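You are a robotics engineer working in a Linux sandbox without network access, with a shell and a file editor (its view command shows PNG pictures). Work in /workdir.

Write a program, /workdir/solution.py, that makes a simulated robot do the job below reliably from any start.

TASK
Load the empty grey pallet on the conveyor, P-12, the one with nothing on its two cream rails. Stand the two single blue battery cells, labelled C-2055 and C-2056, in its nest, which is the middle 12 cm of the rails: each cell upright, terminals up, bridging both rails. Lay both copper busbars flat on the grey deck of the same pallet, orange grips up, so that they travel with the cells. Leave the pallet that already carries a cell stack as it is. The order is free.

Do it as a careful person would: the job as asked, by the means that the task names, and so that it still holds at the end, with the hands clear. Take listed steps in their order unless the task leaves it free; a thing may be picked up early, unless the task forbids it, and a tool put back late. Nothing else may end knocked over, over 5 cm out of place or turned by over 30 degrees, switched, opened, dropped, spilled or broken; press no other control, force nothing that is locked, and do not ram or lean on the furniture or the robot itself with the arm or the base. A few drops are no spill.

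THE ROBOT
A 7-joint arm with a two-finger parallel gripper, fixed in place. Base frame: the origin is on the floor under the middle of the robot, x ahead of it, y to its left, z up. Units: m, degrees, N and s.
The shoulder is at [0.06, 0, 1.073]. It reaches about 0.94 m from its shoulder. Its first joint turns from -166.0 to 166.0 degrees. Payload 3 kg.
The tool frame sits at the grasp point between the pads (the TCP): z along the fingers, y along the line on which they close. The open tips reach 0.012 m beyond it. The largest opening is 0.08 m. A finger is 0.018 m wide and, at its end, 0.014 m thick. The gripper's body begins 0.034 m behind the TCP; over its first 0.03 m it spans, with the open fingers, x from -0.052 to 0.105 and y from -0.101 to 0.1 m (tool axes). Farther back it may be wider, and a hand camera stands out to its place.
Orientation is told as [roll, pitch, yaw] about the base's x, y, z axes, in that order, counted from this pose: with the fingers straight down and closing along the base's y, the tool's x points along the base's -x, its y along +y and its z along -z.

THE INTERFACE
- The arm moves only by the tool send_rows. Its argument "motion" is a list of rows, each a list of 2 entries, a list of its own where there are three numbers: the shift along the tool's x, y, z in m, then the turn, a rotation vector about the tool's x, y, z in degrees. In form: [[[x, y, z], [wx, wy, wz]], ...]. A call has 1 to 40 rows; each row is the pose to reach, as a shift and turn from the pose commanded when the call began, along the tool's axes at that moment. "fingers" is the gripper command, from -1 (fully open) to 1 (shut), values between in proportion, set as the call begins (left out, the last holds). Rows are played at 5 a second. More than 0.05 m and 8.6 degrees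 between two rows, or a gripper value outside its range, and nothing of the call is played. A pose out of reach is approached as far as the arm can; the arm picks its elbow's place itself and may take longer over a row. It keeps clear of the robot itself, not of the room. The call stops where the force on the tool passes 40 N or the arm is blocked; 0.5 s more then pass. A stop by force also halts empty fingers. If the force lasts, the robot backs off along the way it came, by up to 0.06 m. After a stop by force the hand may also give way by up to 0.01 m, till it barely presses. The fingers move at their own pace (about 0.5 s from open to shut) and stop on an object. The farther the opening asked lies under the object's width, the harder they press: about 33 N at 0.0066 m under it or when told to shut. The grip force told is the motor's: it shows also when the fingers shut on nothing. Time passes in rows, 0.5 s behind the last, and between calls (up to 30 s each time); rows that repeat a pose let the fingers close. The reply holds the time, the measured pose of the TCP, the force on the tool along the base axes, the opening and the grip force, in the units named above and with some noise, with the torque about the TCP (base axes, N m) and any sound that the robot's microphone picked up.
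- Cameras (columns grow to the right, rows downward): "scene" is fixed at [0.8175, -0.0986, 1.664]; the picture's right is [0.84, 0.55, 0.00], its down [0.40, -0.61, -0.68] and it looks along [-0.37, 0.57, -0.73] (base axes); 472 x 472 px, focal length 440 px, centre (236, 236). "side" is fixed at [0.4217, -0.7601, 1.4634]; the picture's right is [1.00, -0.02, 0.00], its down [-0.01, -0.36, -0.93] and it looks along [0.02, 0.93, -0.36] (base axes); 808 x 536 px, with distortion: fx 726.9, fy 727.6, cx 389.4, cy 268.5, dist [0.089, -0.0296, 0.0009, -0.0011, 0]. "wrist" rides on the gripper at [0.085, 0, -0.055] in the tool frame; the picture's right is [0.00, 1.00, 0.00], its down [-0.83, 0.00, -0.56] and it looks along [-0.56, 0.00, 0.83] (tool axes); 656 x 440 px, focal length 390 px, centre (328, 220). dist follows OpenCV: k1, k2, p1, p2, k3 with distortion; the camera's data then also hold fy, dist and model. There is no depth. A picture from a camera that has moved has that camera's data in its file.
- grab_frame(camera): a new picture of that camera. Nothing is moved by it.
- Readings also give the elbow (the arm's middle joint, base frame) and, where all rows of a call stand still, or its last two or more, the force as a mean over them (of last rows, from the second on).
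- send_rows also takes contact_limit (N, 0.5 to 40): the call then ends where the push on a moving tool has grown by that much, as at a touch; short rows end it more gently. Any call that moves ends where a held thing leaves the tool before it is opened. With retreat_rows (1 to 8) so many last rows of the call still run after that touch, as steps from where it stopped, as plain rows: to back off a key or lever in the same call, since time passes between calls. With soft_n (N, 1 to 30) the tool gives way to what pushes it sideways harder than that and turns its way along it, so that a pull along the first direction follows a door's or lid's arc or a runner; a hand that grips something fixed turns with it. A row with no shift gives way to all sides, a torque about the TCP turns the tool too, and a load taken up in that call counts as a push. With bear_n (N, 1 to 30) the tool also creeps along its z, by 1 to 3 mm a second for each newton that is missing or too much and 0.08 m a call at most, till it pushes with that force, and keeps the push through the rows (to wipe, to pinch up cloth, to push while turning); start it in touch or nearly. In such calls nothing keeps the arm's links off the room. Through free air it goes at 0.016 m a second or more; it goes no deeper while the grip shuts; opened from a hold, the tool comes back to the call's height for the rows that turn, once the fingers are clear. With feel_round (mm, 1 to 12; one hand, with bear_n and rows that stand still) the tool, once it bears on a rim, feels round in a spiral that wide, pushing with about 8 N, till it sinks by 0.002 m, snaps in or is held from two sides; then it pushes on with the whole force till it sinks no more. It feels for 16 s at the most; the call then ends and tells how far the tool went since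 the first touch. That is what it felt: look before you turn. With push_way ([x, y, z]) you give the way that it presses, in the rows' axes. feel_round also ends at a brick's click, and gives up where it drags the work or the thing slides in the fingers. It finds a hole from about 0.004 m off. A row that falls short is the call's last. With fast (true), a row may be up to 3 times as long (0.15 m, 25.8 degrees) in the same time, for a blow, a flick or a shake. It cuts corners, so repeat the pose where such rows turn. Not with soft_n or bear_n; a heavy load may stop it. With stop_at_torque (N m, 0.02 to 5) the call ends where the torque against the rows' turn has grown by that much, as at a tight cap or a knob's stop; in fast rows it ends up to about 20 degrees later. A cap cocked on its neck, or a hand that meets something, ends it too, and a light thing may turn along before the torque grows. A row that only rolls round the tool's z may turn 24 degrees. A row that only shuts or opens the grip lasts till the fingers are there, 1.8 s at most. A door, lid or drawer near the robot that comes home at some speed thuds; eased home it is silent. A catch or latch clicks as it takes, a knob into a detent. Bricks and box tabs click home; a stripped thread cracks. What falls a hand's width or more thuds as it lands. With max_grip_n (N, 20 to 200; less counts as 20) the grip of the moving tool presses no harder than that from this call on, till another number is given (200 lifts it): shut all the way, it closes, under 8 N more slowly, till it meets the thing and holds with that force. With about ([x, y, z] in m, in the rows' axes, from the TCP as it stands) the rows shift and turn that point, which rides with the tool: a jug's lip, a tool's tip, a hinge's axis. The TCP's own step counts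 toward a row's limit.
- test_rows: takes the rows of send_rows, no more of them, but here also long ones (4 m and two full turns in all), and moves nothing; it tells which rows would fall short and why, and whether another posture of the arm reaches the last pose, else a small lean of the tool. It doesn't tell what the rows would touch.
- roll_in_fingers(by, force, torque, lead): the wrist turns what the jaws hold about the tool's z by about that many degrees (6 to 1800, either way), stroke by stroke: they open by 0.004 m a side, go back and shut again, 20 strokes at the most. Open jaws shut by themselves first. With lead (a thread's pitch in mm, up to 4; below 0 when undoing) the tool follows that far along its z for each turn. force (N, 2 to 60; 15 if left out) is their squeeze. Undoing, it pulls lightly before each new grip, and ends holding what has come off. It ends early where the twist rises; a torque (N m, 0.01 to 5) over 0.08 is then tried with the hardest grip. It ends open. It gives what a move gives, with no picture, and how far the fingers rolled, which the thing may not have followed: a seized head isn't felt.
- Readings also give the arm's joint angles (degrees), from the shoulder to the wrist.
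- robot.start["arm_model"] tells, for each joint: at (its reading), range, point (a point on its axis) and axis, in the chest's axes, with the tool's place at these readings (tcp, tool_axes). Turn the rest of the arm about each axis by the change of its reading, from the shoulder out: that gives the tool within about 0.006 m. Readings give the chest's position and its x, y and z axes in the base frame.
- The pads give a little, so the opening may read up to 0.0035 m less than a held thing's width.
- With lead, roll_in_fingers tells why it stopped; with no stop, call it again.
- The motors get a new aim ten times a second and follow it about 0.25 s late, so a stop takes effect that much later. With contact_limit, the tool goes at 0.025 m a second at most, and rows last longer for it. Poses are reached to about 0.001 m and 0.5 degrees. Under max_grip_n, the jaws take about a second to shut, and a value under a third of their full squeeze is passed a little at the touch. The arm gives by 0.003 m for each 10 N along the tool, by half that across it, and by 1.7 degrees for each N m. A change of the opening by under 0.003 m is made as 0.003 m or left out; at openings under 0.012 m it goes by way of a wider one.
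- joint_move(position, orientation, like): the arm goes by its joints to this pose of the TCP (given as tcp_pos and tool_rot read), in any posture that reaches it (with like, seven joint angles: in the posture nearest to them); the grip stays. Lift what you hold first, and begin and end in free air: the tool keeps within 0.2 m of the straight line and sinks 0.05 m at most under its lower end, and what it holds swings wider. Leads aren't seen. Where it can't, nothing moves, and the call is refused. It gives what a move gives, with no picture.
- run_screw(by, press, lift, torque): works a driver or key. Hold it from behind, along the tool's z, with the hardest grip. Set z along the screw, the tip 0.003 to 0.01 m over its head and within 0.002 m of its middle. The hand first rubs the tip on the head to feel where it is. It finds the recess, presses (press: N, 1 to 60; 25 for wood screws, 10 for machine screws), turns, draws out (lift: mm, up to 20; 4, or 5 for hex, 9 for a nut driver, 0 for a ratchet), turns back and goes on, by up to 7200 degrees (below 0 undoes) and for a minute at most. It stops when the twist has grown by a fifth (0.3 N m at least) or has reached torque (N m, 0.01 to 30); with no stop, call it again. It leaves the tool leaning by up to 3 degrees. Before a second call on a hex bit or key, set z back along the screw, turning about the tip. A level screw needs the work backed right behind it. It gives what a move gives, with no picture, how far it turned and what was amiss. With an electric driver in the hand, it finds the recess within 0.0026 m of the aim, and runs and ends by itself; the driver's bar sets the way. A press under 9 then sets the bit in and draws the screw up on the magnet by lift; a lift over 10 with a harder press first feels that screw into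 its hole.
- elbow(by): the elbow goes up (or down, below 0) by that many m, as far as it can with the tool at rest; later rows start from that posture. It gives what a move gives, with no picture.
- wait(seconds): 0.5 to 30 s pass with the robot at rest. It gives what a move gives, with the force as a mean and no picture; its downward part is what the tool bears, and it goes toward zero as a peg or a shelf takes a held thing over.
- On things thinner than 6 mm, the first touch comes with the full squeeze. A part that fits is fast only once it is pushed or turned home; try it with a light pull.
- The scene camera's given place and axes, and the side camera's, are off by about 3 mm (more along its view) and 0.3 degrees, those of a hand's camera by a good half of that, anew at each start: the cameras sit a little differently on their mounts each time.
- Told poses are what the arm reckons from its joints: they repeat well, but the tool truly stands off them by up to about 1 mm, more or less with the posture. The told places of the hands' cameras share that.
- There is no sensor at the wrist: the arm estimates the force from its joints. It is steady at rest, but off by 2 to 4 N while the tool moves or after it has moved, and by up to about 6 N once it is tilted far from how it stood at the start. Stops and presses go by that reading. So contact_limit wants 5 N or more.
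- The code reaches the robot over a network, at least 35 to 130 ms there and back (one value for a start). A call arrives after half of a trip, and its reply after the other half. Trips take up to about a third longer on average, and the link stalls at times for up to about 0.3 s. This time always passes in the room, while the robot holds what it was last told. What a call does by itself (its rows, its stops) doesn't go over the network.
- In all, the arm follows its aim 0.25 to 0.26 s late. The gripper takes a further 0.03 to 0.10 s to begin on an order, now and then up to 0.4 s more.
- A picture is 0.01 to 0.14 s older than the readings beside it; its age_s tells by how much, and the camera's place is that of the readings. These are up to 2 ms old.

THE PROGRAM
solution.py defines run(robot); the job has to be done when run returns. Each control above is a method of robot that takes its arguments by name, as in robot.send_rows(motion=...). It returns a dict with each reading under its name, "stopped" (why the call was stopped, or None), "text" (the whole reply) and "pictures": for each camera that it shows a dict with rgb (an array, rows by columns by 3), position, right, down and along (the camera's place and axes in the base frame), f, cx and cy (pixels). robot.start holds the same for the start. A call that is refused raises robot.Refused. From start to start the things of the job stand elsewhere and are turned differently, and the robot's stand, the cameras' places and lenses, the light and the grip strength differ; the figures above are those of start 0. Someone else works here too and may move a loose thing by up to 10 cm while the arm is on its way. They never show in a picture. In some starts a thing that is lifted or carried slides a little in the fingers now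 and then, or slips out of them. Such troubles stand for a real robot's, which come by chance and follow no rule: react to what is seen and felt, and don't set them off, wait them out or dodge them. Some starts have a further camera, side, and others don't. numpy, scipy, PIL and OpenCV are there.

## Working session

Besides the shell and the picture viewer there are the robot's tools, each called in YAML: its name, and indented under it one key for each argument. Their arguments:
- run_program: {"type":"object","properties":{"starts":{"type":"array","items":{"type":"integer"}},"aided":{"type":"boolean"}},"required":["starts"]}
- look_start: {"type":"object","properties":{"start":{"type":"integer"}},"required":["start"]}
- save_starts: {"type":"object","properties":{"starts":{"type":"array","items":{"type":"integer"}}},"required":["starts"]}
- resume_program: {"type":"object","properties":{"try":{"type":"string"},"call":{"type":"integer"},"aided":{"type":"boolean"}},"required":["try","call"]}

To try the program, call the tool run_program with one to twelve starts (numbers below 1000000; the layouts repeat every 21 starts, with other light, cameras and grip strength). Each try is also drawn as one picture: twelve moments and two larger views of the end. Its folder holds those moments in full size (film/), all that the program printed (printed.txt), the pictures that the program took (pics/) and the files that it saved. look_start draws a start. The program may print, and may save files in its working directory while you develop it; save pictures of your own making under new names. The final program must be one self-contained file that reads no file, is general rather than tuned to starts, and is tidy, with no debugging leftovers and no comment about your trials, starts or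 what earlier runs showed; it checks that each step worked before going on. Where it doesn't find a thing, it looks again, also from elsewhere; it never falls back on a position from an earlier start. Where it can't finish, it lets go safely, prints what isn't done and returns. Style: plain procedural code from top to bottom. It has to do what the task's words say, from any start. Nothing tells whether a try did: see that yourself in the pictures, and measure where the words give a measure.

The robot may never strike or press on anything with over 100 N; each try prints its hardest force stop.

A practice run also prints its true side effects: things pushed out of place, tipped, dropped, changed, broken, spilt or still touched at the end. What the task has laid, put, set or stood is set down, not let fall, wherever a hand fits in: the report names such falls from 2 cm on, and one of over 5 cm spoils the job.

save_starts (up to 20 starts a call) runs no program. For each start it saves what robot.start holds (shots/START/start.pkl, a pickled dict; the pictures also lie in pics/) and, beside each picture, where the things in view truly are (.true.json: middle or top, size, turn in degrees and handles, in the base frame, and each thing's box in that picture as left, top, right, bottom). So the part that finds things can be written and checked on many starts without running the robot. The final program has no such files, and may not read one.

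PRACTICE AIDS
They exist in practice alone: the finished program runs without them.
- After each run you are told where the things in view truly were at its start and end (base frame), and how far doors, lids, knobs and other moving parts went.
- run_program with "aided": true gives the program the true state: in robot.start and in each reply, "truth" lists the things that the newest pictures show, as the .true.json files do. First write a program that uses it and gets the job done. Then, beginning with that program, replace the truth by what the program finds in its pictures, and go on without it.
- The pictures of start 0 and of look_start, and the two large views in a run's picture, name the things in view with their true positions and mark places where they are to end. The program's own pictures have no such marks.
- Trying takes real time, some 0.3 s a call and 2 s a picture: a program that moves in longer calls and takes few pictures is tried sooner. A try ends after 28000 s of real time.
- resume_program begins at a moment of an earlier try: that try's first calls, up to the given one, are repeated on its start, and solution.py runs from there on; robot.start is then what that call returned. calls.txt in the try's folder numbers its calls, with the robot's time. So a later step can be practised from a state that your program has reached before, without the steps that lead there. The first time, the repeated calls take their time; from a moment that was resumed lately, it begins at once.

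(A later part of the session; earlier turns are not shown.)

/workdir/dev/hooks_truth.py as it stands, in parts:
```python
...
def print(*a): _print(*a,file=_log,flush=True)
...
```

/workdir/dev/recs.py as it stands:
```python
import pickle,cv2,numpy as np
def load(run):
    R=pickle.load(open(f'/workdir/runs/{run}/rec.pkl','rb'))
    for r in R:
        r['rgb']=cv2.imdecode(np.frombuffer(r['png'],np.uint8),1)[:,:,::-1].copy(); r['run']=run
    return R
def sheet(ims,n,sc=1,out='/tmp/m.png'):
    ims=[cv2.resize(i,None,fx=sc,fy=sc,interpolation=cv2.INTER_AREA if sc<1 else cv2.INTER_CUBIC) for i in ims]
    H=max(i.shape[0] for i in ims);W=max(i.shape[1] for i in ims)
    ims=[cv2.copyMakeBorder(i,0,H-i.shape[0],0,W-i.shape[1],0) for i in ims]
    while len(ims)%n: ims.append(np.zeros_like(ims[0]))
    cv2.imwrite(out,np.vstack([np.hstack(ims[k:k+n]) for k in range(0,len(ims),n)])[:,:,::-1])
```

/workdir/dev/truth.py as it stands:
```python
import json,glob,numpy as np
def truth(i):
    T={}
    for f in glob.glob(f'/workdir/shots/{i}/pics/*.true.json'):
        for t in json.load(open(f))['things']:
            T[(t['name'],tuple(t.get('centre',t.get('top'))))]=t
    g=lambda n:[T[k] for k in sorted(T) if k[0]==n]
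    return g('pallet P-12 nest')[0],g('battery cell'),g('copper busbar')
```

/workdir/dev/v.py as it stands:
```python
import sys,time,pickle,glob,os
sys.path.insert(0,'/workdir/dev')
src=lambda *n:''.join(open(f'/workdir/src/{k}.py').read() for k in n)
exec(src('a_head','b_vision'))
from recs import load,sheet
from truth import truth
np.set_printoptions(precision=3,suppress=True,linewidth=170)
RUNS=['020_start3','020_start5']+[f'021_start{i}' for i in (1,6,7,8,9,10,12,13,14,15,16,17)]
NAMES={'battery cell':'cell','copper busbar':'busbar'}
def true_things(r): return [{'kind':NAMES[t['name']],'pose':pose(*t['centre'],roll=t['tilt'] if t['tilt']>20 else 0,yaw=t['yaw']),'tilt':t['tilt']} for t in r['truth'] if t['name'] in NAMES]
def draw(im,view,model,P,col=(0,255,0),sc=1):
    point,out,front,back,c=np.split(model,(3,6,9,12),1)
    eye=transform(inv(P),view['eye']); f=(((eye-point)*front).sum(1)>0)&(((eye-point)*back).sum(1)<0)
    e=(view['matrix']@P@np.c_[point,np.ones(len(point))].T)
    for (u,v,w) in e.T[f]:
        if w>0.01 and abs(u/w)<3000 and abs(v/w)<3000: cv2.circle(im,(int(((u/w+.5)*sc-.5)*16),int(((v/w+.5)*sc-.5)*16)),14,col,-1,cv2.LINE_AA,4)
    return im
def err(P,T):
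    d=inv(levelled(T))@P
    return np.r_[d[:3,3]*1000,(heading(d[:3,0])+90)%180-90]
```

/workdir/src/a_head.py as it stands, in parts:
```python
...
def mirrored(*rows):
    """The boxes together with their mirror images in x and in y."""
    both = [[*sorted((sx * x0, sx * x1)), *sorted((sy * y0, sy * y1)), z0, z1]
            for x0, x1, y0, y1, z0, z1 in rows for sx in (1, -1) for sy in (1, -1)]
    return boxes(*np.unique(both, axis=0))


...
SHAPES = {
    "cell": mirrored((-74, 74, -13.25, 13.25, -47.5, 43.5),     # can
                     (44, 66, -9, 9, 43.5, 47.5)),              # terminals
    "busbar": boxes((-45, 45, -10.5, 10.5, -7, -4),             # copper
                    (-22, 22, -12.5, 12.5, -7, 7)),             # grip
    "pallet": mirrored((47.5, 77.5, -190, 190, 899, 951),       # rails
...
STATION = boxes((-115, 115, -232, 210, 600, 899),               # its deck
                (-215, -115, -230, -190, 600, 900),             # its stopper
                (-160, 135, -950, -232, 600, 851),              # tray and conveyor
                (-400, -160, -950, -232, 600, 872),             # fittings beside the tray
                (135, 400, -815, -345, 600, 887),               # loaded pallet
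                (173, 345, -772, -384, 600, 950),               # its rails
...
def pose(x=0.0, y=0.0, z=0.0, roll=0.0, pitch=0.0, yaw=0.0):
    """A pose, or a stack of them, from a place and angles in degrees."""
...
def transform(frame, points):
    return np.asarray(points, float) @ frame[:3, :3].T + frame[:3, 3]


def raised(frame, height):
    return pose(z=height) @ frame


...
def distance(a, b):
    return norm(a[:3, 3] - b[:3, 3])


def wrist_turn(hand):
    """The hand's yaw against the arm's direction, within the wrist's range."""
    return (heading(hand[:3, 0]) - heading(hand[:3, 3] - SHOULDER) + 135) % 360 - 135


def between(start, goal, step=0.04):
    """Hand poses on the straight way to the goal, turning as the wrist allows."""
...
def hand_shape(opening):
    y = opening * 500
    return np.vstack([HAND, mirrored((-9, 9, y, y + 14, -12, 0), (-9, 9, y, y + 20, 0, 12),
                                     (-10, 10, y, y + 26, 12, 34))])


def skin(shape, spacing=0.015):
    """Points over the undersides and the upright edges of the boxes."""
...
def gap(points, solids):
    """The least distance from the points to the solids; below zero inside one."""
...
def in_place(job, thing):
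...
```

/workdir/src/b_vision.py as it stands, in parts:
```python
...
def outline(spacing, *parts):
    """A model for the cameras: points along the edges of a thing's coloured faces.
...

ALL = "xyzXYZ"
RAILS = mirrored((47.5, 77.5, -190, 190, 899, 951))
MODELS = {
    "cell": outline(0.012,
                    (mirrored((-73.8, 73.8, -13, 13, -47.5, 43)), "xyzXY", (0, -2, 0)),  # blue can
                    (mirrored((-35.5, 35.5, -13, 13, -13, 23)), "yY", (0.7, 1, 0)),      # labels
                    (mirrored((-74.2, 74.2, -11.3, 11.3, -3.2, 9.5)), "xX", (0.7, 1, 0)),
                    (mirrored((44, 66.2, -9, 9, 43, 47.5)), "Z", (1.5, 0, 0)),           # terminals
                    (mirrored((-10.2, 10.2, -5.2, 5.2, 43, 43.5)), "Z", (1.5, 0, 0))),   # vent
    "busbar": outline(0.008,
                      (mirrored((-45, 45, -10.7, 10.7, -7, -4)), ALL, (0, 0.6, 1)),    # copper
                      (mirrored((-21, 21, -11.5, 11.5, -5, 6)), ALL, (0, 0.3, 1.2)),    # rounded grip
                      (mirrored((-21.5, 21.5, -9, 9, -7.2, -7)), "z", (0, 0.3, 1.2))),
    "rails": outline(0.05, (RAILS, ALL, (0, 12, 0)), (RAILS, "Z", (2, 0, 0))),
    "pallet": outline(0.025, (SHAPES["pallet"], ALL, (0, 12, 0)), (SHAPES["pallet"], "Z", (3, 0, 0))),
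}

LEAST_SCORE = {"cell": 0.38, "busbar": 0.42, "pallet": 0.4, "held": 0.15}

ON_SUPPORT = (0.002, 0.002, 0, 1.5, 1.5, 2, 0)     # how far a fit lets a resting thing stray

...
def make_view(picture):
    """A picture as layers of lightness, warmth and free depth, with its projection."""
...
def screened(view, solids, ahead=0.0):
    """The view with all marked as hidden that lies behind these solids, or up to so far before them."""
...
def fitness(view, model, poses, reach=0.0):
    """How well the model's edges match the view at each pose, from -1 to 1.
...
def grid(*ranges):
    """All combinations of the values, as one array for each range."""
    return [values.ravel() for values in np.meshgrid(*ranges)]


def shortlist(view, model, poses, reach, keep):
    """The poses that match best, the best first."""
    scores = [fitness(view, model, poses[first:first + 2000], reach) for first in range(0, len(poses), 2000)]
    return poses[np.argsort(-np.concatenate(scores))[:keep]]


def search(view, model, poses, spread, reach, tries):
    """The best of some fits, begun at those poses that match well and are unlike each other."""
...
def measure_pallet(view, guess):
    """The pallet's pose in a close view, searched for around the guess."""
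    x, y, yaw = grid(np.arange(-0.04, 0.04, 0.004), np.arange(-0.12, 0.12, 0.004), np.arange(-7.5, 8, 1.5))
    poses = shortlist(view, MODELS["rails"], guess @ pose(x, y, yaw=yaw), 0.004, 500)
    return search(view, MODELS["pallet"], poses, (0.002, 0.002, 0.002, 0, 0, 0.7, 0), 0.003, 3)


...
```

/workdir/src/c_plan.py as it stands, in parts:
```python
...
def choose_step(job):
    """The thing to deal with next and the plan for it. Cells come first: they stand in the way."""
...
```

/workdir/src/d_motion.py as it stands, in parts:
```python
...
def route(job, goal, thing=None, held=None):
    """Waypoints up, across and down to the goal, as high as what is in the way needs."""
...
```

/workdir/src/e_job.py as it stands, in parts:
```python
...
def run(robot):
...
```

```bash
cd /workdir && cat > dev/plan_test.py <<'EOF'
import sys,time; sys.path.insert(0,'dev')
for k in ('a_head','c_plan','d_motion'): exec(open(f'src/{k}.py').read())
from truth import truth
def at(job,h,opening):
    r=Rotation.from_matrix(h[:3,:3]).as_euler('xyz',degrees=True); job['reply']={'tcp_pos':h[:3,3],'tool_rot':r,'opening':opening}
for i in [int(a) for a in sys.argv[1:]] or range(21):
    n,C,B=truth(i); P=pose(*n['top'][:2],0,yaw=n['yaw']); job={'pallet':P}
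    job['things']=[{'kind':k,'pose':pose(*c['centre'],yaw=c['yaw'])} for k,L in (('cell',C),('busbar',B)) for c in L]
    print('layout',i)
    for s in range(8):
        t0=time.time(); t,p=choose_step(job)
        if not t: break
        g=p; e=Rotation.from_matrix(g['pick'][:3,:3]).as_euler('xyz',degrees=True)
        at(job,p['pick'],p['width']); W=route(job,raised(p['goal']@inv(p['held']),0.025),t,p['held'])
        pts=skin(hand_shape(p['width'])); post=min(gap(transform(h,pts),[(P,STATION[-1:])]) for h in [W[1],*between(W[1],W[2],0.02)])
        print('   ',t['kind'],((inv(P)@t['pose'])[:2,3]*1000).round(),'->',((inv(P)@p['goal'])[:2,3]*1000).round(),'r/l',round(e[0]),round(-e[1]),'wt',round(wrist_turn(g['pick'])),round(wrist_turn(p['goal']@inv(g['held']))),'w',g['width'],round(g['opening'],3),'cost %.1f'%p['cost'],'h %.3f post %d'%(W[1][2,3],post*1000),'%.1fs'%(time.time()-t0))
        t['pose']=p['goal']
    if not all(in_place(job,t) for t in job['things']): print('    NOT DONE')
EOF
OMP_NUM_THREADS=1 python dev/plan_test.py
```

```text
layout 0
    cell [   8. -556.] -> [ 0. 34.] r/l 0 4 wt 13 -32 w 0.0265 0.037 cost 0.8 h 1.055 post 94 0.2s
    cell [ -38. -488.] -> [  0. -34.] r/l 0 4 wt 19 -27 w 0.0265 0.037 cost 3.7 h 1.055 post 106 0.1s
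    busbar [  76. -663.] -> [  13. -154.] r/l 0 0 wt -19 -18 w 0.044 0.058 cost 1.9 h 1.033 post 35 0.3s
    busbar [ -83. -686.] -> [ -19. -154.] r/l 0 -4 wt -76 -19 w 0.044 0.058 cost 5.4 h 1.033 post 91 0.4s
layout 1
    cell [  15. -524.] -> [ 0. 34.] r/l 0 4 wt 15 -21 w 0.0265 0.037 cost 0.6 h 1.055 post 83 0.2s
    cell [  19. -455.] -> [  0. -34.] r/l 0 4 wt 29 -16 w 0.0265 0.037 cost 3.6 h 1.055 post 78 0.1s
    busbar [ -75. -625.] -> [  13. -154.] r/l 0 0 wt 73 -7 w 0.044 0.058 cost 2.3 h 1.033 post 81 0.4s
    busbar [  15. -724.] -> [ -25. -490.] r/l 0 27 wt 29 21 w 0.025 0.039 cost 9.7 h 0.897 post 151 0.6s
    busbar [ -25. -490.] -> [ -19. -154.] r/l 0 -4 wt -69 -7 w 0.044 0.058 cost 5.4 h 1.033 post 64 0.3s
layout 2
    cell [ -62. -447.] -> [ 0. 34.] r/l 0 4 wt 11 -29 w 0.0265 0.037 cost 0.7 h 1.055 post 117 0.2s
    cell [  32. -531.] -> [  0. -34.] r/l 0 4 wt 37 -24 w 0.0265 0.037 cost 3.9 h 1.055 post 69 0.1s
    busbar [-100. -699.] -> [  13. -154.] r/l 0 0 wt 50 -15 w 0.044 0.058 cost 2.1 h 1.033 post 81 0.5s
    busbar [  54. -689.] -> [ -19. -154.] r/l 0 4 wt -38 -15 w 0.044 0.058 cost 6.2 h 1.033 post 52 0.4s
layout 3
    cell [ -87. -531.] -> [-0. 34.] r/l 0 15 wt 31 -30 w 0.0265 0.037 cost 2.0 h 1.055 post 133 0.2s
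    cell [ -23. -448.] -> [  0. -34.] r/l 0 8 wt -9 -26 w 0.0265 0.037 cost 4.0 h 1.055 post 109 0.1s
    busbar [  60. -614.] -> [ -19. -154.] r/l 0 -12 wt 130 -18 w 0.044 0.058 cost 7.5 h 1.034 post 20 0.4s
    busbar [  18. -733.] -> [  13. -154.] r/l 0 -12 wt 160 163 w 0.044 0.058 cost 8.5 h 1.034 post 35 0.4s
layout 4
    cell [ -44. -544.] -> [ 0. 34.] r/l 0 4 wt 1 -28 w 0.0265 0.037 cost 0.6 h 1.055 post 115 0.2s
    cell [  36. -464.] -> [  0. -34.] r/l 0 4 wt 12 -23 w 0.0265 0.037 cost 3.6 h 1.055 post 68 0.1s
    busbar [ -67. -671.] -> [  13. -154.] r/l 0 0 wt -82 -14 w 0.044 0.058 cost 2.6 h 1.033 post 75 0.5s
    busbar [  -5. -612.] -> [ -19. -154.] r/l 0 -4 wt -58 -15 w 0.044 0.058 cost 5.4 h 1.033 post 58 0.4s
layout 5
    cell [  27. -494.] -> [ 0. 34.] r/l 0 0 wt -68 -25 w 0.0265 0.037 cost 13.0 h 1.063 post 23 1.5s
    cell [ -23. -489.] -> [  0. -34.] r/l 0 4 wt -71 -20 w 0.0265 0.037 cost 4.1 h 1.055 post 63 0.1s
    busbar [ -79. -655.] -> [  13. -154.] r/l 0 0 wt -33 -11 w 0.044 0.058 cost 2.0 h 1.033 post 82 0.5s
    busbar [  42. -715.] -> [ -19. -154.] r/l 0 -12 wt 172 -11 w 0.044 0.058 cost 7.8 h 1.034 post 29 0.4s
layout 6
    cell [ -34. -447.] -> [ 0. 34.] r/l 0 4 wt 14 -25 w 0.0265 0.037 cost 0.6 h 1.055 post 110 0.2s
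    cell [ -26. -526.] -> [  0. -34.] r/l 0 4 wt 43 -20 w 0.0265 0.037 cost 3.8 h 1.055 post 103 0.1s
    busbar [ -53. -732.] -> [  13. -154.] r/l 0 0 wt -9 -11 w 0.044 0.058 cost 1.8 h 1.033 post 82 0.5s
    busbar [  39. -642.] -> [ -25. -490.] r/l 0 12 wt 36 17 w 0.044 0.058 cost 7.7 h 0.896 post 132 1.2s
    busbar [ -25. -490.] -> [ -19. -154.] r/l 0 -4 wt 17 -11 w 0.044 0.058 cost 4.9 h 1.033 post 93 0.3s
layout 7
    cell [  13. -485.] -> [ 0. 34.] r/l 0 8 wt -25 -27 w 0.0265 0.037 cost 1.2 h 1.055 post 59 0.2s
    cell [  -7. -570.] -> [  0. -34.] r/l 0 4 wt 19 -22 w 0.0265 0.037 cost 3.6 h 1.055 post 102 0.1s
    busbar [ -95. -633.] -> [  13. -154.] r/l 0 0 wt -90 -14 w 0.044 0.058 cost 2.5 h 1.033 post 81 0.5s
    busbar [  64. -710.] -> [ -25. -490.] r/l 0 27 wt -19 13 w 0.025 0.039 cost 9.4 h 0.897 post 121 0.9s
    busbar [ -25. -490.] -> [ -19. -154.] r/l 0 -4 wt -77 -14 w 0.044 0.058 cost 5.6 h 1.033 post 64 0.4s
layout 8
    cell [ -87. -532.] -> [ 0. 34.] r/l 0 4 wt 61 -29 w 0.0265 0.037 cost 1.2 h 1.055 post 113 0.5s
    cell [ -40. -433.] -> [  0. -34.] r/l 0 4 wt 18 -24 w 0.0265 0.037 cost 3.7 h 1.055 post 107 0.1s
    busbar [  74. -569.] -> [  13. -154.] r/l 0 0 wt 15 -15 w 0.044 0.058 cost 1.9 h 1.033 post 39 0.4s
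    busbar [ -85. -703.] -> [ -19. -154.] r/l 0 -4 wt -41 -15 w 0.044 0.058 cost 4.8 h 1.033 post 93 0.4s
layout 9
    cell [  27. -474.] -> [-0. 34.] r/l 0 4 wt 55 -21 w 0.0265 0.037 cost 1.0 h 1.055 post 63 0.2s
    cell [  -5. -565.] -> [  0. -34.] r/l 0 4 wt 34 -14 w 0.0265 0.037 cost 3.6 h 1.055 post 102 0.1s
    busbar [ -35. -728.] -> [  13. -154.] r/l 0 0 wt 18 -3 w 0.044 0.058 cost 1.7 h 1.033 post 82 0.6s
    busbar [  42. -733.] -> [ -25. -490.] r/l 0 12 wt 50 -15 w 0.044 0.058 cost 7.4 h 0.896 post 91 1.9s
    busbar [ -25. -490.] -> [ -19. -154.] r/l 0 -4 wt -15 -3 w 0.044 0.058 cost 4.8 h 1.033 post 76 0.4s
layout 10
    cell [  35. -550.] -> [ 0. 34.] r/l 0 4 wt -48 -29 w 0.0265 0.037 cost 1.0 h 1.055 post 27 0.3s
    cell [ -64. -474.] -> [  0. -34.] r/l 0 4 wt 88 -24 w 0.0265 0.037 cost 4.4 h 1.055 post 97 0.2s
    busbar [ -88. -642.] -> [  13. -154.] r/l 0 0 wt -81 -15 w 0.044 0.058 cost 2.4 h 1.033 post 81 0.6s
    busbar [  23. -668.] -> [ -19. -154.] r/l 0 -4 wt -64 -15 w 0.044 0.058 cost 5.5 h 1.033 post 44 0.5s
layout 11
    cell [   1. -496.] -> [ 0. 34.] r/l 0 4 wt 4 -29 w 0.0265 0.037 cost 0.6 h 1.055 post 93 0.2s
    cell [  -2. -575.] -> [  0. -34.] r/l 0 4 wt 18 -24 w 0.0265 0.037 cost 3.7 h 1.055 post 101 0.1s
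    busbar [ -79. -696.] -> [  13. -154.] r/l 0 0 wt 33 -15 w 0.044 0.058 cost 2.4 h 1.033 post 81 0.5s
    busbar [  34. -662.] -> [ -19. -154.] r/l 0 -4 wt 57 -15 w 0.044 0.058 cost 5.4 h 1.033 post 61 0.4s
layout 12
    cell [  11. -556.] -> [-0. 34.] r/l 0 4 wt 15 -21 w 0.0265 0.037 cost 0.6 h 1.055 post 80 0.5s
    cell [ -49. -477.] -> [  0. -34.] r/l 0 4 wt 24 -14 w 0.0265 0.037 cost 3.5 h 1.055 post 109 0.1s
    busbar [ -49. -661.] -> [  13. -154.] r/l 0 0 wt 6 -3 w 0.044 0.058 cost 1.9 h 1.033 post 82 0.6s
    busbar [  58. -709.] -> [ -25. -490.] r/l 0 12 wt -17 -15 w 0.025 0.039 cost 7.6 h 0.896 post 91 2.0s
    busbar [ -25. -490.] -> [ -19. -154.] r/l 0 -4 wt 75 -3 w 0.044 0.058 cost 5.4 h 1.033 post 80 0.4s
layout 13
    cell [  43. -537.] -> [ 0. 34.] r/l 0 4 wt 22 -21 w 0.0265 0.037 cost 0.6 h 1.055 post 74 0.5s
    cell [ -20. -480.] -> [  0. -34.] r/l 0 4 wt 34 -16 w 0.0265 0.037 cost 3.7 h 1.055 post 103 0.1s
    busbar [ -74. -718.] -> [  13. -154.] r/l 0 0 wt -6 -7 w 0.044 0.058 cost 1.6 h 1.033 post 81 0.5s
    busbar [  -4. -632.] -> [ -19. -154.] r/l 0 0 wt -49 -7 w 0.044 0.058 cost 5.7 h 1.033 post 71 0.4s
layout 14
    cell [ -30. -448.] -> [ 0. 34.] r/l 0 8 wt 10 -27 w 0.0265 0.037 cost 1.0 h 1.055 post 114 0.2s
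    cell [  57. -571.] -> [  0. -34.] r/l 5 4 wt -79 -22 w 0.0265 0.037 cost 6.7 h 1.055 post 20 0.1s
    busbar [ -16. -577.] -> [  13. -154.] r/l 0 0 wt 38 -14 w 0.044 0.058 cost 2.4 h 1.033 post 81 0.5s
    busbar [ -36. -672.] -> [ -19. -154.] r/l 0 -4 wt 90 -14 w 0.044 0.058 cost 5.7 h 1.033 post 84 0.4s
layout 15
    cell [  39. -627.] -> [ 0. 34.] r/l 0 4 wt 6 -23 w 0.0265 0.037 cost 0.5 h 1.055 post 58 0.2s
    cell [  25. -450.] -> [  0. -34.] r/l 0 4 wt -12 -18 w 0.0265 0.037 cost 3.5 h 1.055 post 49 0.1s
    busbar [ -88. -696.] -> [  13. -154.] r/l 0 0 wt 30 -7 w 0.044 0.058 cost 1.9 h 1.033 post 82 0.6s
    busbar [  47. -733.] -> [ -25. -490.] r/l 0 12 wt -10 -21 w 0.025 0.039 cost 7.7 h 0.896 post 91 2.1s
    busbar [ -25. -490.] -> [ -19. -154.] r/l 0 -4 wt 69 -7 w 0.044 0.058 cost 5.4 h 1.033 post 80 0.4s
layout 16
    cell [  29. -591.] -> [ 0. 34.] r/l 0 4 wt 29 -26 w 0.0265 0.037 cost 0.8 h 1.055 post 79 0.3s
    cell [  73. -482.] -> [  0. -34.] r/l 0 4 wt -55 -21 w 0.0265 0.037 cost 4.6 h 1.225 post 16 0.2s
    busbar [ -62. -710.] -> [  13. -154.] r/l 0 0 wt -21 -11 w 0.044 0.058 cost 1.9 h 1.033 post 81 0.5s
    busbar [  84. -727.] -> [ -25. -490.] r/l 0 20 wt -16 18 w 0.025 0.039 cost 8.5 h 0.927 post 115 1.9s
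    busbar [ -25. -490.] -> [ -19. -154.] r/l 0 -4 wt -72 -12 w 0.044 0.058 cost 5.5 h 1.033 post 64 0.4s
layout 17
    cell [  45. -437.] -> [ 0. 34.] r/l 0 8 wt 10 -27 w 0.0265 0.037 cost 1.0 h 1.055 post 61 0.2s
    cell [  47. -639.] -> [  0. -34.] r/l 5 8 wt -68 -22 w 0.0265 0.037 cost 7.0 h 1.055 post 36 0.1s
    busbar [  -5. -588.] -> [  13. -154.] r/l 0 0 wt 4 -14 w 0.044 0.058 cost 2.1 h 1.033 post 81 0.5s
    busbar [ -81. -618.] -> [ -19. -154.] r/l 0 -4 wt 29 -14 w 0.044 0.058 cost 5.1 h 1.033 post 93 0.4s
layout 18
    cell [ -61. -542.] -> [ 0. 34.] r/l 0 4 wt 34 -23 w 0.0265 0.037 cost 0.8 h 1.055 post 114 0.2s
    cell [  -7. -467.] -> [  0. -34.] r/l 0 4 wt 21 -18 w 0.0265 0.037 cost 3.6 h 1.055 post 102 0.1s
    busbar [  47. -665.] -> [  13. -154.] r/l 0 0 wt 29 -7 w 0.044 0.058 cost 2.2 h 1.033 post 66 0.6s
    busbar [ -35. -725.] -> [ -19. -154.] r/l 0 -4 wt -59 -7 w 0.044 0.058 cost 5.3 h 1.033 post 73 0.6s
layout 19
    cell [   6. -523.] -> [ 0. 34.] r/l 0 4 wt 5 -26 w 0.0265 0.037 cost 0.6 h 1.055 post 85 0.2s
    cell [ -35. -447.] -> [  0. -34.] r/l 0 4 wt 15 -21 w 0.0265 0.037 cost 3.6 h 1.055 post 107 0.1s
    busbar [  43. -628.] -> [  13. -154.] r/l 0 0 wt 11 -11 w 0.044 0.058 cost 2.1 h 1.033 post 55 0.5s
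    busbar [ -44. -690.] -> [ -19. -154.] r/l 0 -4 wt 43 -12 w 0.044 0.058 cost 5.2 h 1.033 post 93 0.5s
layout 20
    cell [ -96. -544.] -> [ 0. 34.] r/l 0 4 wt -33 -25 w 0.0265 0.037 cost 0.8 h 1.055 post 119 0.2s
    cell [  54. -469.] -> [  0. -34.] r/l 0 4 wt 65 -20 w 0.0265 0.037 cost 4.0 h 1.055 post 36 0.1s
    busbar [ -76. -676.] -> [  13. -154.] r/l 0 0 wt 6 -11 w 0.044 0.058 cost 1.7 h 1.033 post 81 0.5s
    busbar [  12. -631.] -> [ -19. -154.] r/l 0 0 wt 13 -11 w 0.044 0.058 cost 5.4 h 1.033 post 91 0.4s
```

```bash
cd /workdir && cat > /tmp/h2.py <<'EOF'
exec(open('/workdir/dev/v.py').read())
import multiprocessing as mp
def look(r,bias):
    v=make_view(dict(r,position=np.array(r['position'])-bias*r['hand'][:3,2]))
    return screened(v,[(r['hand'],hand_shape(r['opening']))])
def work(run):
    R=load(run); txt=''
    P=measure_pallet(look(R[0],0),R[0]['pallet']@pose(0.012,-0.05,yaw=3)); bias=P[2,3]
    model=MODELS['cell']
    for k,r in enumerate(R):
        TT=true_things(r)
        if r['tag']=='check_hold' and r['kind']=='cell':
            v=look(r,bias); T=min(TT,key=lambda t:distance(t['pose'],r['hand']))
            if R[k-1]['tag']=='approach': planned=r['held']
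            txt+=f"{run[4:]:8s}{k:3d} true {(((inv(r['hand'])@T['pose'])[:3,3]-planned[:3,3])[::2]*1000).round(1)} {T['tilt']}"
            for extent in (0.25,1):
                x, y, z, pitch = grid(extent * np.linspace(-0.028, 0.028, 29), np.linspace(-0.004, 0.004, 5),
                              extent * np.linspace(-0.03, 0.01, 17), extent * np.linspace(-18, 18, 13))
                poses = shortlist(v, model[::3], r['hand'] @ pose(x, y, z, pitch=pitch) @ planned, 0.002, 2000)
                seen = search(v, model, poses, (0.001, 0.001, 0.001, 0.3, 1.5, 0.3, 0), 0.0015, 6)
                h=inv(r['hand'])@seen
                txt+=f" | {((h-planned)[:3:2,3]*1000).round(1)} {np.degrees(np.arcsin(seen[2,0])):.1f} "+' '.join('%d'%(100*fitness(v,model,seen[None],q)[0]) for q in (.0005,.001,.0015))
            txt+='\n'
    return txt
if __name__=='__main__':
  with mp.Pool(2) as p:
    for t in p.imap(work,sys.argv[1:] or RUNS): print(t,end='')
EOF
OMP_NUM_THREADS=1 python /tmp/h2.py 020_start3 020_start5 021_start{1,7,8,10,12,14,17}
```

```text
start3    4 true [1.6 0.3] 1 | [3.3 2.6] 0.1 50 51 46 | [3.3 2.7] -0.0 50 51 46
start3    5 true [1.6 0.9] 1 | [0.1 0. ] 6.2 45 44 36 | [-0.2 -1.1] 7.2 42 42 33
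start3    6 true [0.9 0.9] 1 | [3.  0.6] 1.1 58 51 47 | [3.  0.9] 0.9 57 52 47
start3   11 true [-0.1 -1.1] 0 | [1.5 0.1] -0.1 58 52 45 | [1.5 0.1] -0.0 58 52 45
start3   12 true [-0.1 -0.4] 0 | [1.3 0. ] -0.1 58 51 39 | [ 1.3 -0. ] -0.1 57 50 39
start3   13 true [ 0.2 -0.9] 0 | [1.2 0.4] -0.2 58 53 48 | [1.2 0.4] -0.1 58 53 48
start5    4 true [ 0.8 -2.4] 0 | [4.6 2.5] -5.4 32 37 43 | [ 8.  12.3] -13.9 52 52 51
start5    5 true [ 1.  -2.8] 1 | [ 1.1 -3.7] 0.4 42 47 52 | [ 8.3 12. ] -14.3 51 52 48
start5    6 true [ 0.6 -2.6] 0 | [ 2.9 -2.2] -0.8 52 54 53 | [ 2.9 -2.2] -0.8 52 54 53
start5   11 true [0.  1.1] 0 | [0.  0.6] -0.2 54 51 43 | [0.  0.6] -0.2 54 51 43
start5   12 true [ 0.2 -0. ] 0 | [-0.3  0.5] -0.2 56 51 42 | [-0.3  0.5] -0.2 56 51 42
start5   13 true [0.1 0.5] 0 | [1.6 0.6] -0.3 53 51 44 | [1.6 0.6] -0.3 53 51 44
start1    3 true [0.  0.1] 1 | [ 0.8 -0.5] 1.0 45 45 49 | [ 0.8 -0.6] 0.9 46 46 49
start1    4 true [-0.7 -0.4] 1 | [ 0.8 -0.7] 0.8 45 48 48 | [ 0.8 -0.8] 0.7 44 48 48
start1    5 true [ 0.  -0.9] 1 | [ 1.3 -0.5] 1.2 54 53 53 | [ 1.4 -0.4] 1.3 53 54 53
start1    9 true [-0.2 -0.5] 1 | [ 0.7 -1.5] -0.7 51 51 53 | [ 0.7 -1.6] -0.7 51 51 53
start1   10 true [-0.8 -0.7] 1 | [ 0.7 -1.9] -0.8 55 54 56 | [ 0.7 -1.8] -0.9 55 54 55
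start1   11 true [-0.9 -0.9] 1 | [ 0.4 -0.8] -1.4 52 51 53 | [ 0.4 -0.8] -1.4 52 51 53
start7    3 true [0.6 0.6] 0 | [-0.8  0.1] -0.1 54 38 41 | [-1.  -1.1] -0.7 52 48 39
start7    7 true [ 0.1 -0.2] 0 | [-1.  -1.3] -0.8 50 47 37 | [-0.8  0.3] -0.0 49 39 39
start7    8 true [0.3 0.3] 0 | [-1.  -1.3] -0.8 48 43 34 | [-1.  -1.3] -0.8 46 42 35
start7    9 true [-0.3  0. ] 0 | [-2.2 -0.3] -0.1 51 42 42 | [-2.2 -0.3] -0.1 50 42 42
start7   13 true [ 0.3 -0.2] 0 | [-1.4 -0. ] -0.4 49 48 47 | [-1.4 -0.1] -0.4 49 48 47
start7   14 true [ 0.7 -0.3] 0 | [-1.4 -0.1] -0.4 41 46 45 | [ 2.8 -0.2] 13.3 29 32 31
start7   15 true [ 1.6 -0.1] 0 | [-0.4  0. ] -0.1 49 50 48 | [-0.4 -0.1] -0.2 49 50 48
start8    3 true [ 0.2 -0.5] 1 | [ 2.2 -0.4] -1.2 56 56 54 | [ 2.2 -0.4] -1.2 56 56 54
start8    4 true [-0.2 -0.6] 1 | [ 2.1 -0.1] -1.1 54 53 52 | [ 2.1 -0.1] -1.1 54 53 52
start8    5 true [-0.6  0.1] 2 | [ 1.6 -0.6] -1.7 58 56 51 | [ 1.6 -0.5] -1.6 58 56 51
start8    9 true [-0.7 -0.2] 1 | [ 1.7 -0.9] -1.1 54 53 53 | [ 1.7 -0.9] -1.1 54 53 53
start8   13 true [-0.2 -0.2] 1 | [ 1.7 -1. ] -1.1 55 54 54 | [ 1.7 -1.1] -1.1 55 54 54
start8   14 true [ 0.5 -0.1] 1 | [ 2.  -0.8] -1.2 57 54 53 | [ 2.1 -0.8] -1.2 56 54 54
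start8   15 true [-0.1 -0.7] 0 | [ 2.  -1.2] -0.4 56 55 52 | [ 2.1 -1. ] -0.2 54 54 52
start10   3 true [-0.3  0.2] 0 | [ 0.4 -0.5] 0.1 47 48 52 | [ 0.4 -0.5] 0.1 47 48 52
start10   4 true [ 0.2 -0.4] 0 | [ 0.3 -0.5] -0.1 51 52 53 | [ 0.3 -0.5] -0.1 51 52 53
start10   5 true [-0.3 -0.5] 0 | [-1.1 -0.2] 0.2 52 52 50 | [-1.1 -0.1] 0.2 51 52 50
start10   9 true [-0.6  0.2] 3 | [0.9 0.4] 1.0 44 44 44 | [0.9 2.2] 2.2 40 46 45
start10  10 true [-0.3  0.3] 1 | [-0.8 -0.6] -0.5 62 59 60 | [-0.7 -0.4] -0.3 61 58 61
start10  11 true [-0.4 -0.1] 0 | [-1.1 -0. ] 0.4 50 52 51 | [-1.1  0. ] 0.4 50 51 51
start12   3 true [-0.1 -0.4] 1 | [-1.4 -0.9] 0.6 39 48 47 | [-1.4 -1. ] 0.6 39 48 47
start12   4 true [ 0.5 -1.3] 1 | [-1.8 -1.3] 0.1 45 49 45 | [-1.8 -1.3] 0.2 45 48 45
start12   5 true [-0.1 -0.3] 1 | [-1.6 -0.8] 0.7 43 45 41 | [-1.6 -0.8] 0.7 43 45 41
start12   9 true [ 0.2 -0.2] 1 | [-0.3 -0.9] -1.2 48 47 47 | [-0.4 -1. ] -1.3 48 48 47
start12  10 true [ 0.2 -0.3] 1 | [-0.8 -1. ] -1.2 46 46 44 | [-0.8 -1. ] -1.2 45 46 44
start12  11 true [ 0.5 -0.1] 1 | [-0.6 -0.8] -0.6 47 46 44 | [-0.7 -0.9] -0.7 46 47 45
start14   3 true [0.6 0.4] 1 | [-2.1  0.1] -1.1 50 46 48 | [-2.1  0.2] -1.1 49 46 48
start14   4 true [0.9 0.1] 1 | [-1.9  0.3] -1.1 48 42 40 | [-1.9  0.2] -1.1 48 42 40
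start14   5 true [ 1.  -0.6] 1 | [-1.8  0.2] -1.0 50 47 43 | [-1.7  0.3] -0.9 50 46 44
start14  12 true [ 0.8 -0.7] 5 | [-2.5 -0.1] -0.5 48 52 53 | [-2.4 -0. ] -0.5 48 52 52
start14  13 true [ 0.5 -0.4] 5 | [-2.5 -0.4] -0.6 47 52 49 | [-2.5 -0.4] -0.6 47 52 49
start14  14 true [0.9 0.2] 0 | [-1.8  0.1] 0.4 44 46 44 | [-1.9  0. ] 0.3 44 46 43
start17   3 true [ 0.7 -0.1] 1 | [ 2.2 -0.5] -1.0 57 49 48 | [ 2.3 -0.6] -1.0 57 49 48
start17   4 true [ 0.6 -0.8] 1 | [ 1.9 -0.6] -1.0 58 49 46 | [ 1.9 -0.6] -1.0 58 49 46
start17   5 true [1.3 0.2] 1 | [ 2.1 -0.6] -0.9 52 47 44 | [ 2.1 -0.6] -0.9 52 46 44
start17   9 true [0.2 0.8] 1 | [1.5 2.5] 1.4 32 31 27 | [ 12.9 -29.9] 18.0 34 40 42
start17  10 true [ 0.3 -0.5] 5 | [ 1.4 -0.3] 0.2 58 48 33 | [ 1.3 -0.4] 0.2 58 48 32
start17  11 true [ 0.1 -0.8] 1 | [ 1.2 -0.6] 0.2 54 47 45 | [ 1.2 -0.6] 0.1 54 47 45
```

```bash
cd /workdir && cat > /tmp/h3.py <<'EOF'
exec(open('/workdir/dev/v.py').read())
ims=[]
for run,k in (('020_start3',5),('020_start5',4),('020_start5',5),('021_start17',9)):
    R=load(run); r=R[k]; v=make_view(r)
    T=min(true_things(r),key=lambda t:distance(t['pose'],r['hand']))
    ims.append(draw(r['rgb'].copy(),v,MODELS['cell'],r['hand']@r['held']))
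sheet(ims,2)
EOF
python /tmp/h3.py
```

```text
(no output)
```

View /tmp/m.png

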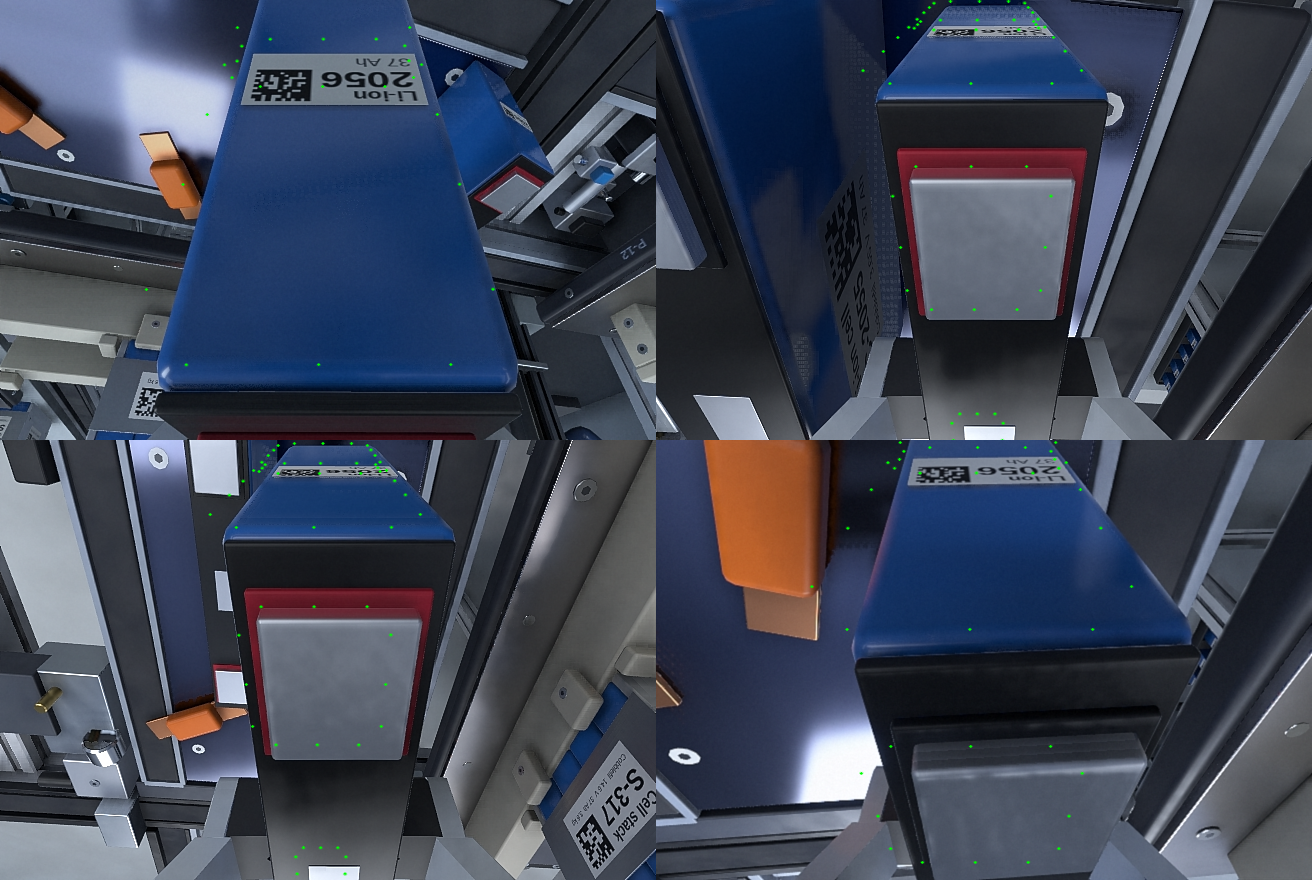

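```bash
cd /workdir && python - <<'EOF'
import re
s=open('src/b_vision.py').read()
a=s.index('ALL = "xyzXYZ"'); b=s.index('ON_SUPPORT =')
s=s[:a]+'''ALL = "xyzXYZ"
CELL_PARTS = [(mirrored((-73.8, 73.8, -13, 13, -47.5, 43)), "xyzXY", (0, -2, 0)),       # blue can
              (mirrored((-35.5, 35.5, -13, 13, -13, 23)), "yY", (0.7, 1, 0)),           # side labels
              (mirrored((-74.2, 74.2, -11.3, 11.3, -3.2, 9.5)), "xX", (0.7, 1, 0)),     # end labels
              (mirrored((44, 66.2, -9, 9, 43, 47.5)), "Z", (1.5, 0, 0)),                # terminals
              (mirrored((-10.2, 10.2, -5.2, 5.2, 43, 43.5)), "Z", (1.5, 0, 0))]         # vent
BUSBAR_PARTS = [(mirrored((-45, 45, -10.7, 10.7, -7, -4)), ALL, (0, 0.6, 1)),           # copper
                (mirrored((-21, 21, -11.5, 11.5, -5, 6)), ALL, (0, 0.3, 1.2)),          # grip
                (mirrored((-21.5, 21.5, -9, 9, -7.2, -7)), "z", (0, 0.3, 1.2))]         # its underside
RAILS = mirrored((47.5, 77.5, -190, 190, 899, 951))
MODELS = {
    "cell": outline(0.012, *CELL_PARTS),
    "held cell": outline(0.004, *CELL_PARTS),
    "busbar": outline(0.008, *BUSBAR_PARTS),
    "rails": outline(0.05, (RAILS, ALL, (0, 12, 0)), (RAILS, "Z", (2, 0, 0))),
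    "pallet": outline(0.025, (SHAPES["pallet"], ALL, (0, 12, 0)), (SHAPES["pallet"], "Z", (3, 0, 0))),
}
LEAST_SCORE = {"cell": 0.4, "held cell": 0.36, "busbar": 0.42, "pallet": 0.4}

'''+s[b:]
open('src/b_vision.py','w').write(s)
s=open('/tmp/h2.py').read()
s=s.replace("MODELS['cell']","MODELS['held cell']").replace("model[::3]","model[::7]").replace("(0.001, 0.001, 0.001, 0.3, 1.5, 0.3, 0), 0.0015, 6","(0.001, 0.001, 0.001, 1.5, 1.5, 0.3, 0), 0.0015, 4").replace("np.linspace(-0.03, 0.01, 17)","np.linspace(-0.03, 0.006, 16)").replace("(.0005,.001,.0015)","(.0005,.001)").replace("for extent in (0.25,1):","for extent in (0.25,1):\n                t0=time.time()").replace("for q in (.0005,.001))","for q in (.0005,.001))+' %.1fs'%(time.time()-t0)")
open('/tmp/h2.py','w').write(s)
EOF
OMP_NUM_THREADS=1 python /tmp/h2.py 020_start3 020_start5 021_start{7,10,12,17}
```

```text
start3    4 true [1.6 0.3] 1 | [3.  0.4] 1.4 52 49 0.8s | [3.2 1.9] 0.5 54 47 0.7s
start3    5 true [1.6 0.9] 1 | [3.1 0.2] 1.4 40 41 0.7s | [0.6 0.5] 5.3 42 40 0.7s
start3    6 true [0.9 0.9] 1 | [2.9 0.4] 1.2 63 54 0.7s | [3.  0.5] 1.1 64 53 0.8s
start3   11 true [-0.1 -1.1] 0 | [1.5 0. ] -0.0 61 55 0.7s | [1.5 0.1] -0.1 61 55 0.6s
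start3   12 true [-0.1 -0.4] 0 | [ 1.3 -0. ] -0.1 61 54 0.7s | [1.5 0.1] -0.2 60 54 0.6s
start3   13 true [ 0.2 -0.9] 0 | [1.4 0.5] -0.2 62 59 0.7s | [1.3 0.4] -0.2 62 59 0.6s
start5    4 true [ 0.8 -2.4] 0 | [4.  1.6] -4.5 29 36 0.6s | [4.7 2.4] -5.4 34 42 0.7s
start5    5 true [ 1.  -2.8] 1 | [ 1.1 -4.4] 0.9 39 51 0.7s | [2.8 6.1] -7.2 42 48 0.7s
start5    6 true [ 0.6 -2.6] 0 | [ 3.  -3.1] -0.3 54 55 0.6s | [ 3.  -3.1] -0.3 55 55 0.7s
start5   11 true [0.  1.1] 0 | [0.1 0.6] -0.2 55 54 0.7s | [ 6.9 -6.7] 14.7 45 50 0.7s
start5   12 true [ 0.2 -0. ] 0 | [-0.3  0.5] -0.2 58 53 0.7s | [  7.8 -19.5] 14.2 41 49 0.6s
start5   13 true [0.1 0.5] 0 | [1.8 0.7] -0.2 56 53 0.6s | [2.  0.8] -0.0 56 50 0.8s
start7    3 true [0.6 0.6] 0 | [-0.8  0.1] -0.1 56 41 0.7s | [ 6.3 -5. ] 17.5 46 52 0.7s
start7    7 true [ 0.1 -0.2] 0 | [-1.  -1.6] -1.1 51 45 0.6s | [  9.4 -24.7] 17.5 43 48 0.7s
start7    8 true [0.3 0.3] 0 | [-0.9 -1.2] -0.7 42 38 0.6s | [  7.6 -13.6] 17.5 41 45 0.7s
start7    9 true [-0.3  0. ] 0 | [-2.1 -0.2] -0.0 52 47 0.7s | [-2.  -0.2] 0.0 52 47 0.7s
start7   13 true [ 0.3 -0.2] 0 | [-1.4 -0.1] -0.4 51 47 0.6s | [-1.4 -0.1] -0.4 51 47 0.8s
start7   14 true [ 0.7 -0.3] 0 | [-0.7  0.4] 0.2 40 38 0.7s | [  6.6 -23.1] 13.3 41 48 0.7s
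start7   15 true [ 1.6 -0.1] 0 | [-0.2  0. ] 0.1 51 51 0.7s | [0.3 0.4] 0.5 49 49 0.6s
start10   3 true [-0.3  0.2] 0 | [ 0.2 -1.3] -0.7 43 50 0.6s | [ 0.4 -0.6] -0.0 46 49 0.7s
start10   4 true [ 0.2 -0.4] 0 | [ 0.4 -0.6] -0.2 52 50 0.7s | [ 0.5 -0.6] -0.1 52 49 0.8s
start10   5 true [-0.3 -0.5] 0 | [-0.8  0.1] 0.5 53 52 0.6s | [-0.7 -0.3] 0.2 52 52 0.6s
start10   9 true [-0.6  0.2] 3 | [-0.7  0.2] -0.2 60 57 0.7s | [-0.7  0.1] -0.2 59 56 0.7s
start10  10 true [-0.3  0.3] 1 | [-0.7 -0.4] -0.3 64 59 0.6s | [-0.7 -0.4] -0.3 63 59 0.7s
start10  11 true [-0.4 -0.1] 0 | [-0.9 -0.4] 0.1 52 53 0.7s | [-0.7  0.3] 0.8 51 51 0.6s
start12   3 true [-0.1 -0.4] 1 | [-1.4 -1. ] 0.6 37 42 0.6s | [ 1.9 -3.9] 11.4 28 35 0.8s
start12   4 true [ 0.5 -1.3] 1 | [-1.8 -1.3] 0.2 41 46 0.7s | [-2.5 -2.2] -0.6 41 46 0.7s
start12   5 true [-0.1 -0.3] 1 | [-1.2 -1. ] 0.7 44 45 0.6s | [-1.2 -0.9] 0.8 44 46 0.8s
start12   9 true [ 0.2 -0.2] 1 | [-0.4 -1. ] -1.2 50 49 0.7s | [-0.4 -1.1] -1.3 50 49 0.8s
start12  10 true [ 0.2 -0.3] 1 | [-0.7 -1.1] -1.2 46 47 0.8s | [-0.7 -1.1] -1.2 46 47 0.9s
start12  11 true [ 0.5 -0.1] 1 | [-0.5 -0.9] -0.7 50 51 0.9s | [-0.3 -0.8] -0.5 49 49 0.7s
start17   3 true [ 0.7 -0.1] 1 | [ 2.2 -0.5] -1.0 60 54 0.8s | [ 2.2 -0.6] -1.0 60 54 0.7s
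start17   4 true [ 0.6 -0.8] 1 | [ 1.9 -0.6] -1.0 60 55 0.8s | [ 1.9 -0.7] -1.0 60 55 0.7s
start17   5 true [1.3 0.2] 1 | [ 2.2 -0.6] -1.0 56 54 0.7s | [ 2.2 -0.6] -1.0 56 54 0.7s
start17   9 true [0.2 0.8] 1 | [ 1.3 -0.1] -0.0 45 53 0.7s | [ 12.4 -27. ] 18.0 44 49 0.7s
start17  10 true [ 0.3 -0.5] 5 | [ 1.4 -0.4] 0.2 61 51 0.7s | [ 1.2 -2. ] -0.5 53 50 0.8s
start17  11 true [ 0.1 -0.8] 1 | [ 1.2 -0.6] 0.1 57 54 0.7s | [ 10.2 -17.6] 17.7 42 47 0.6s
```

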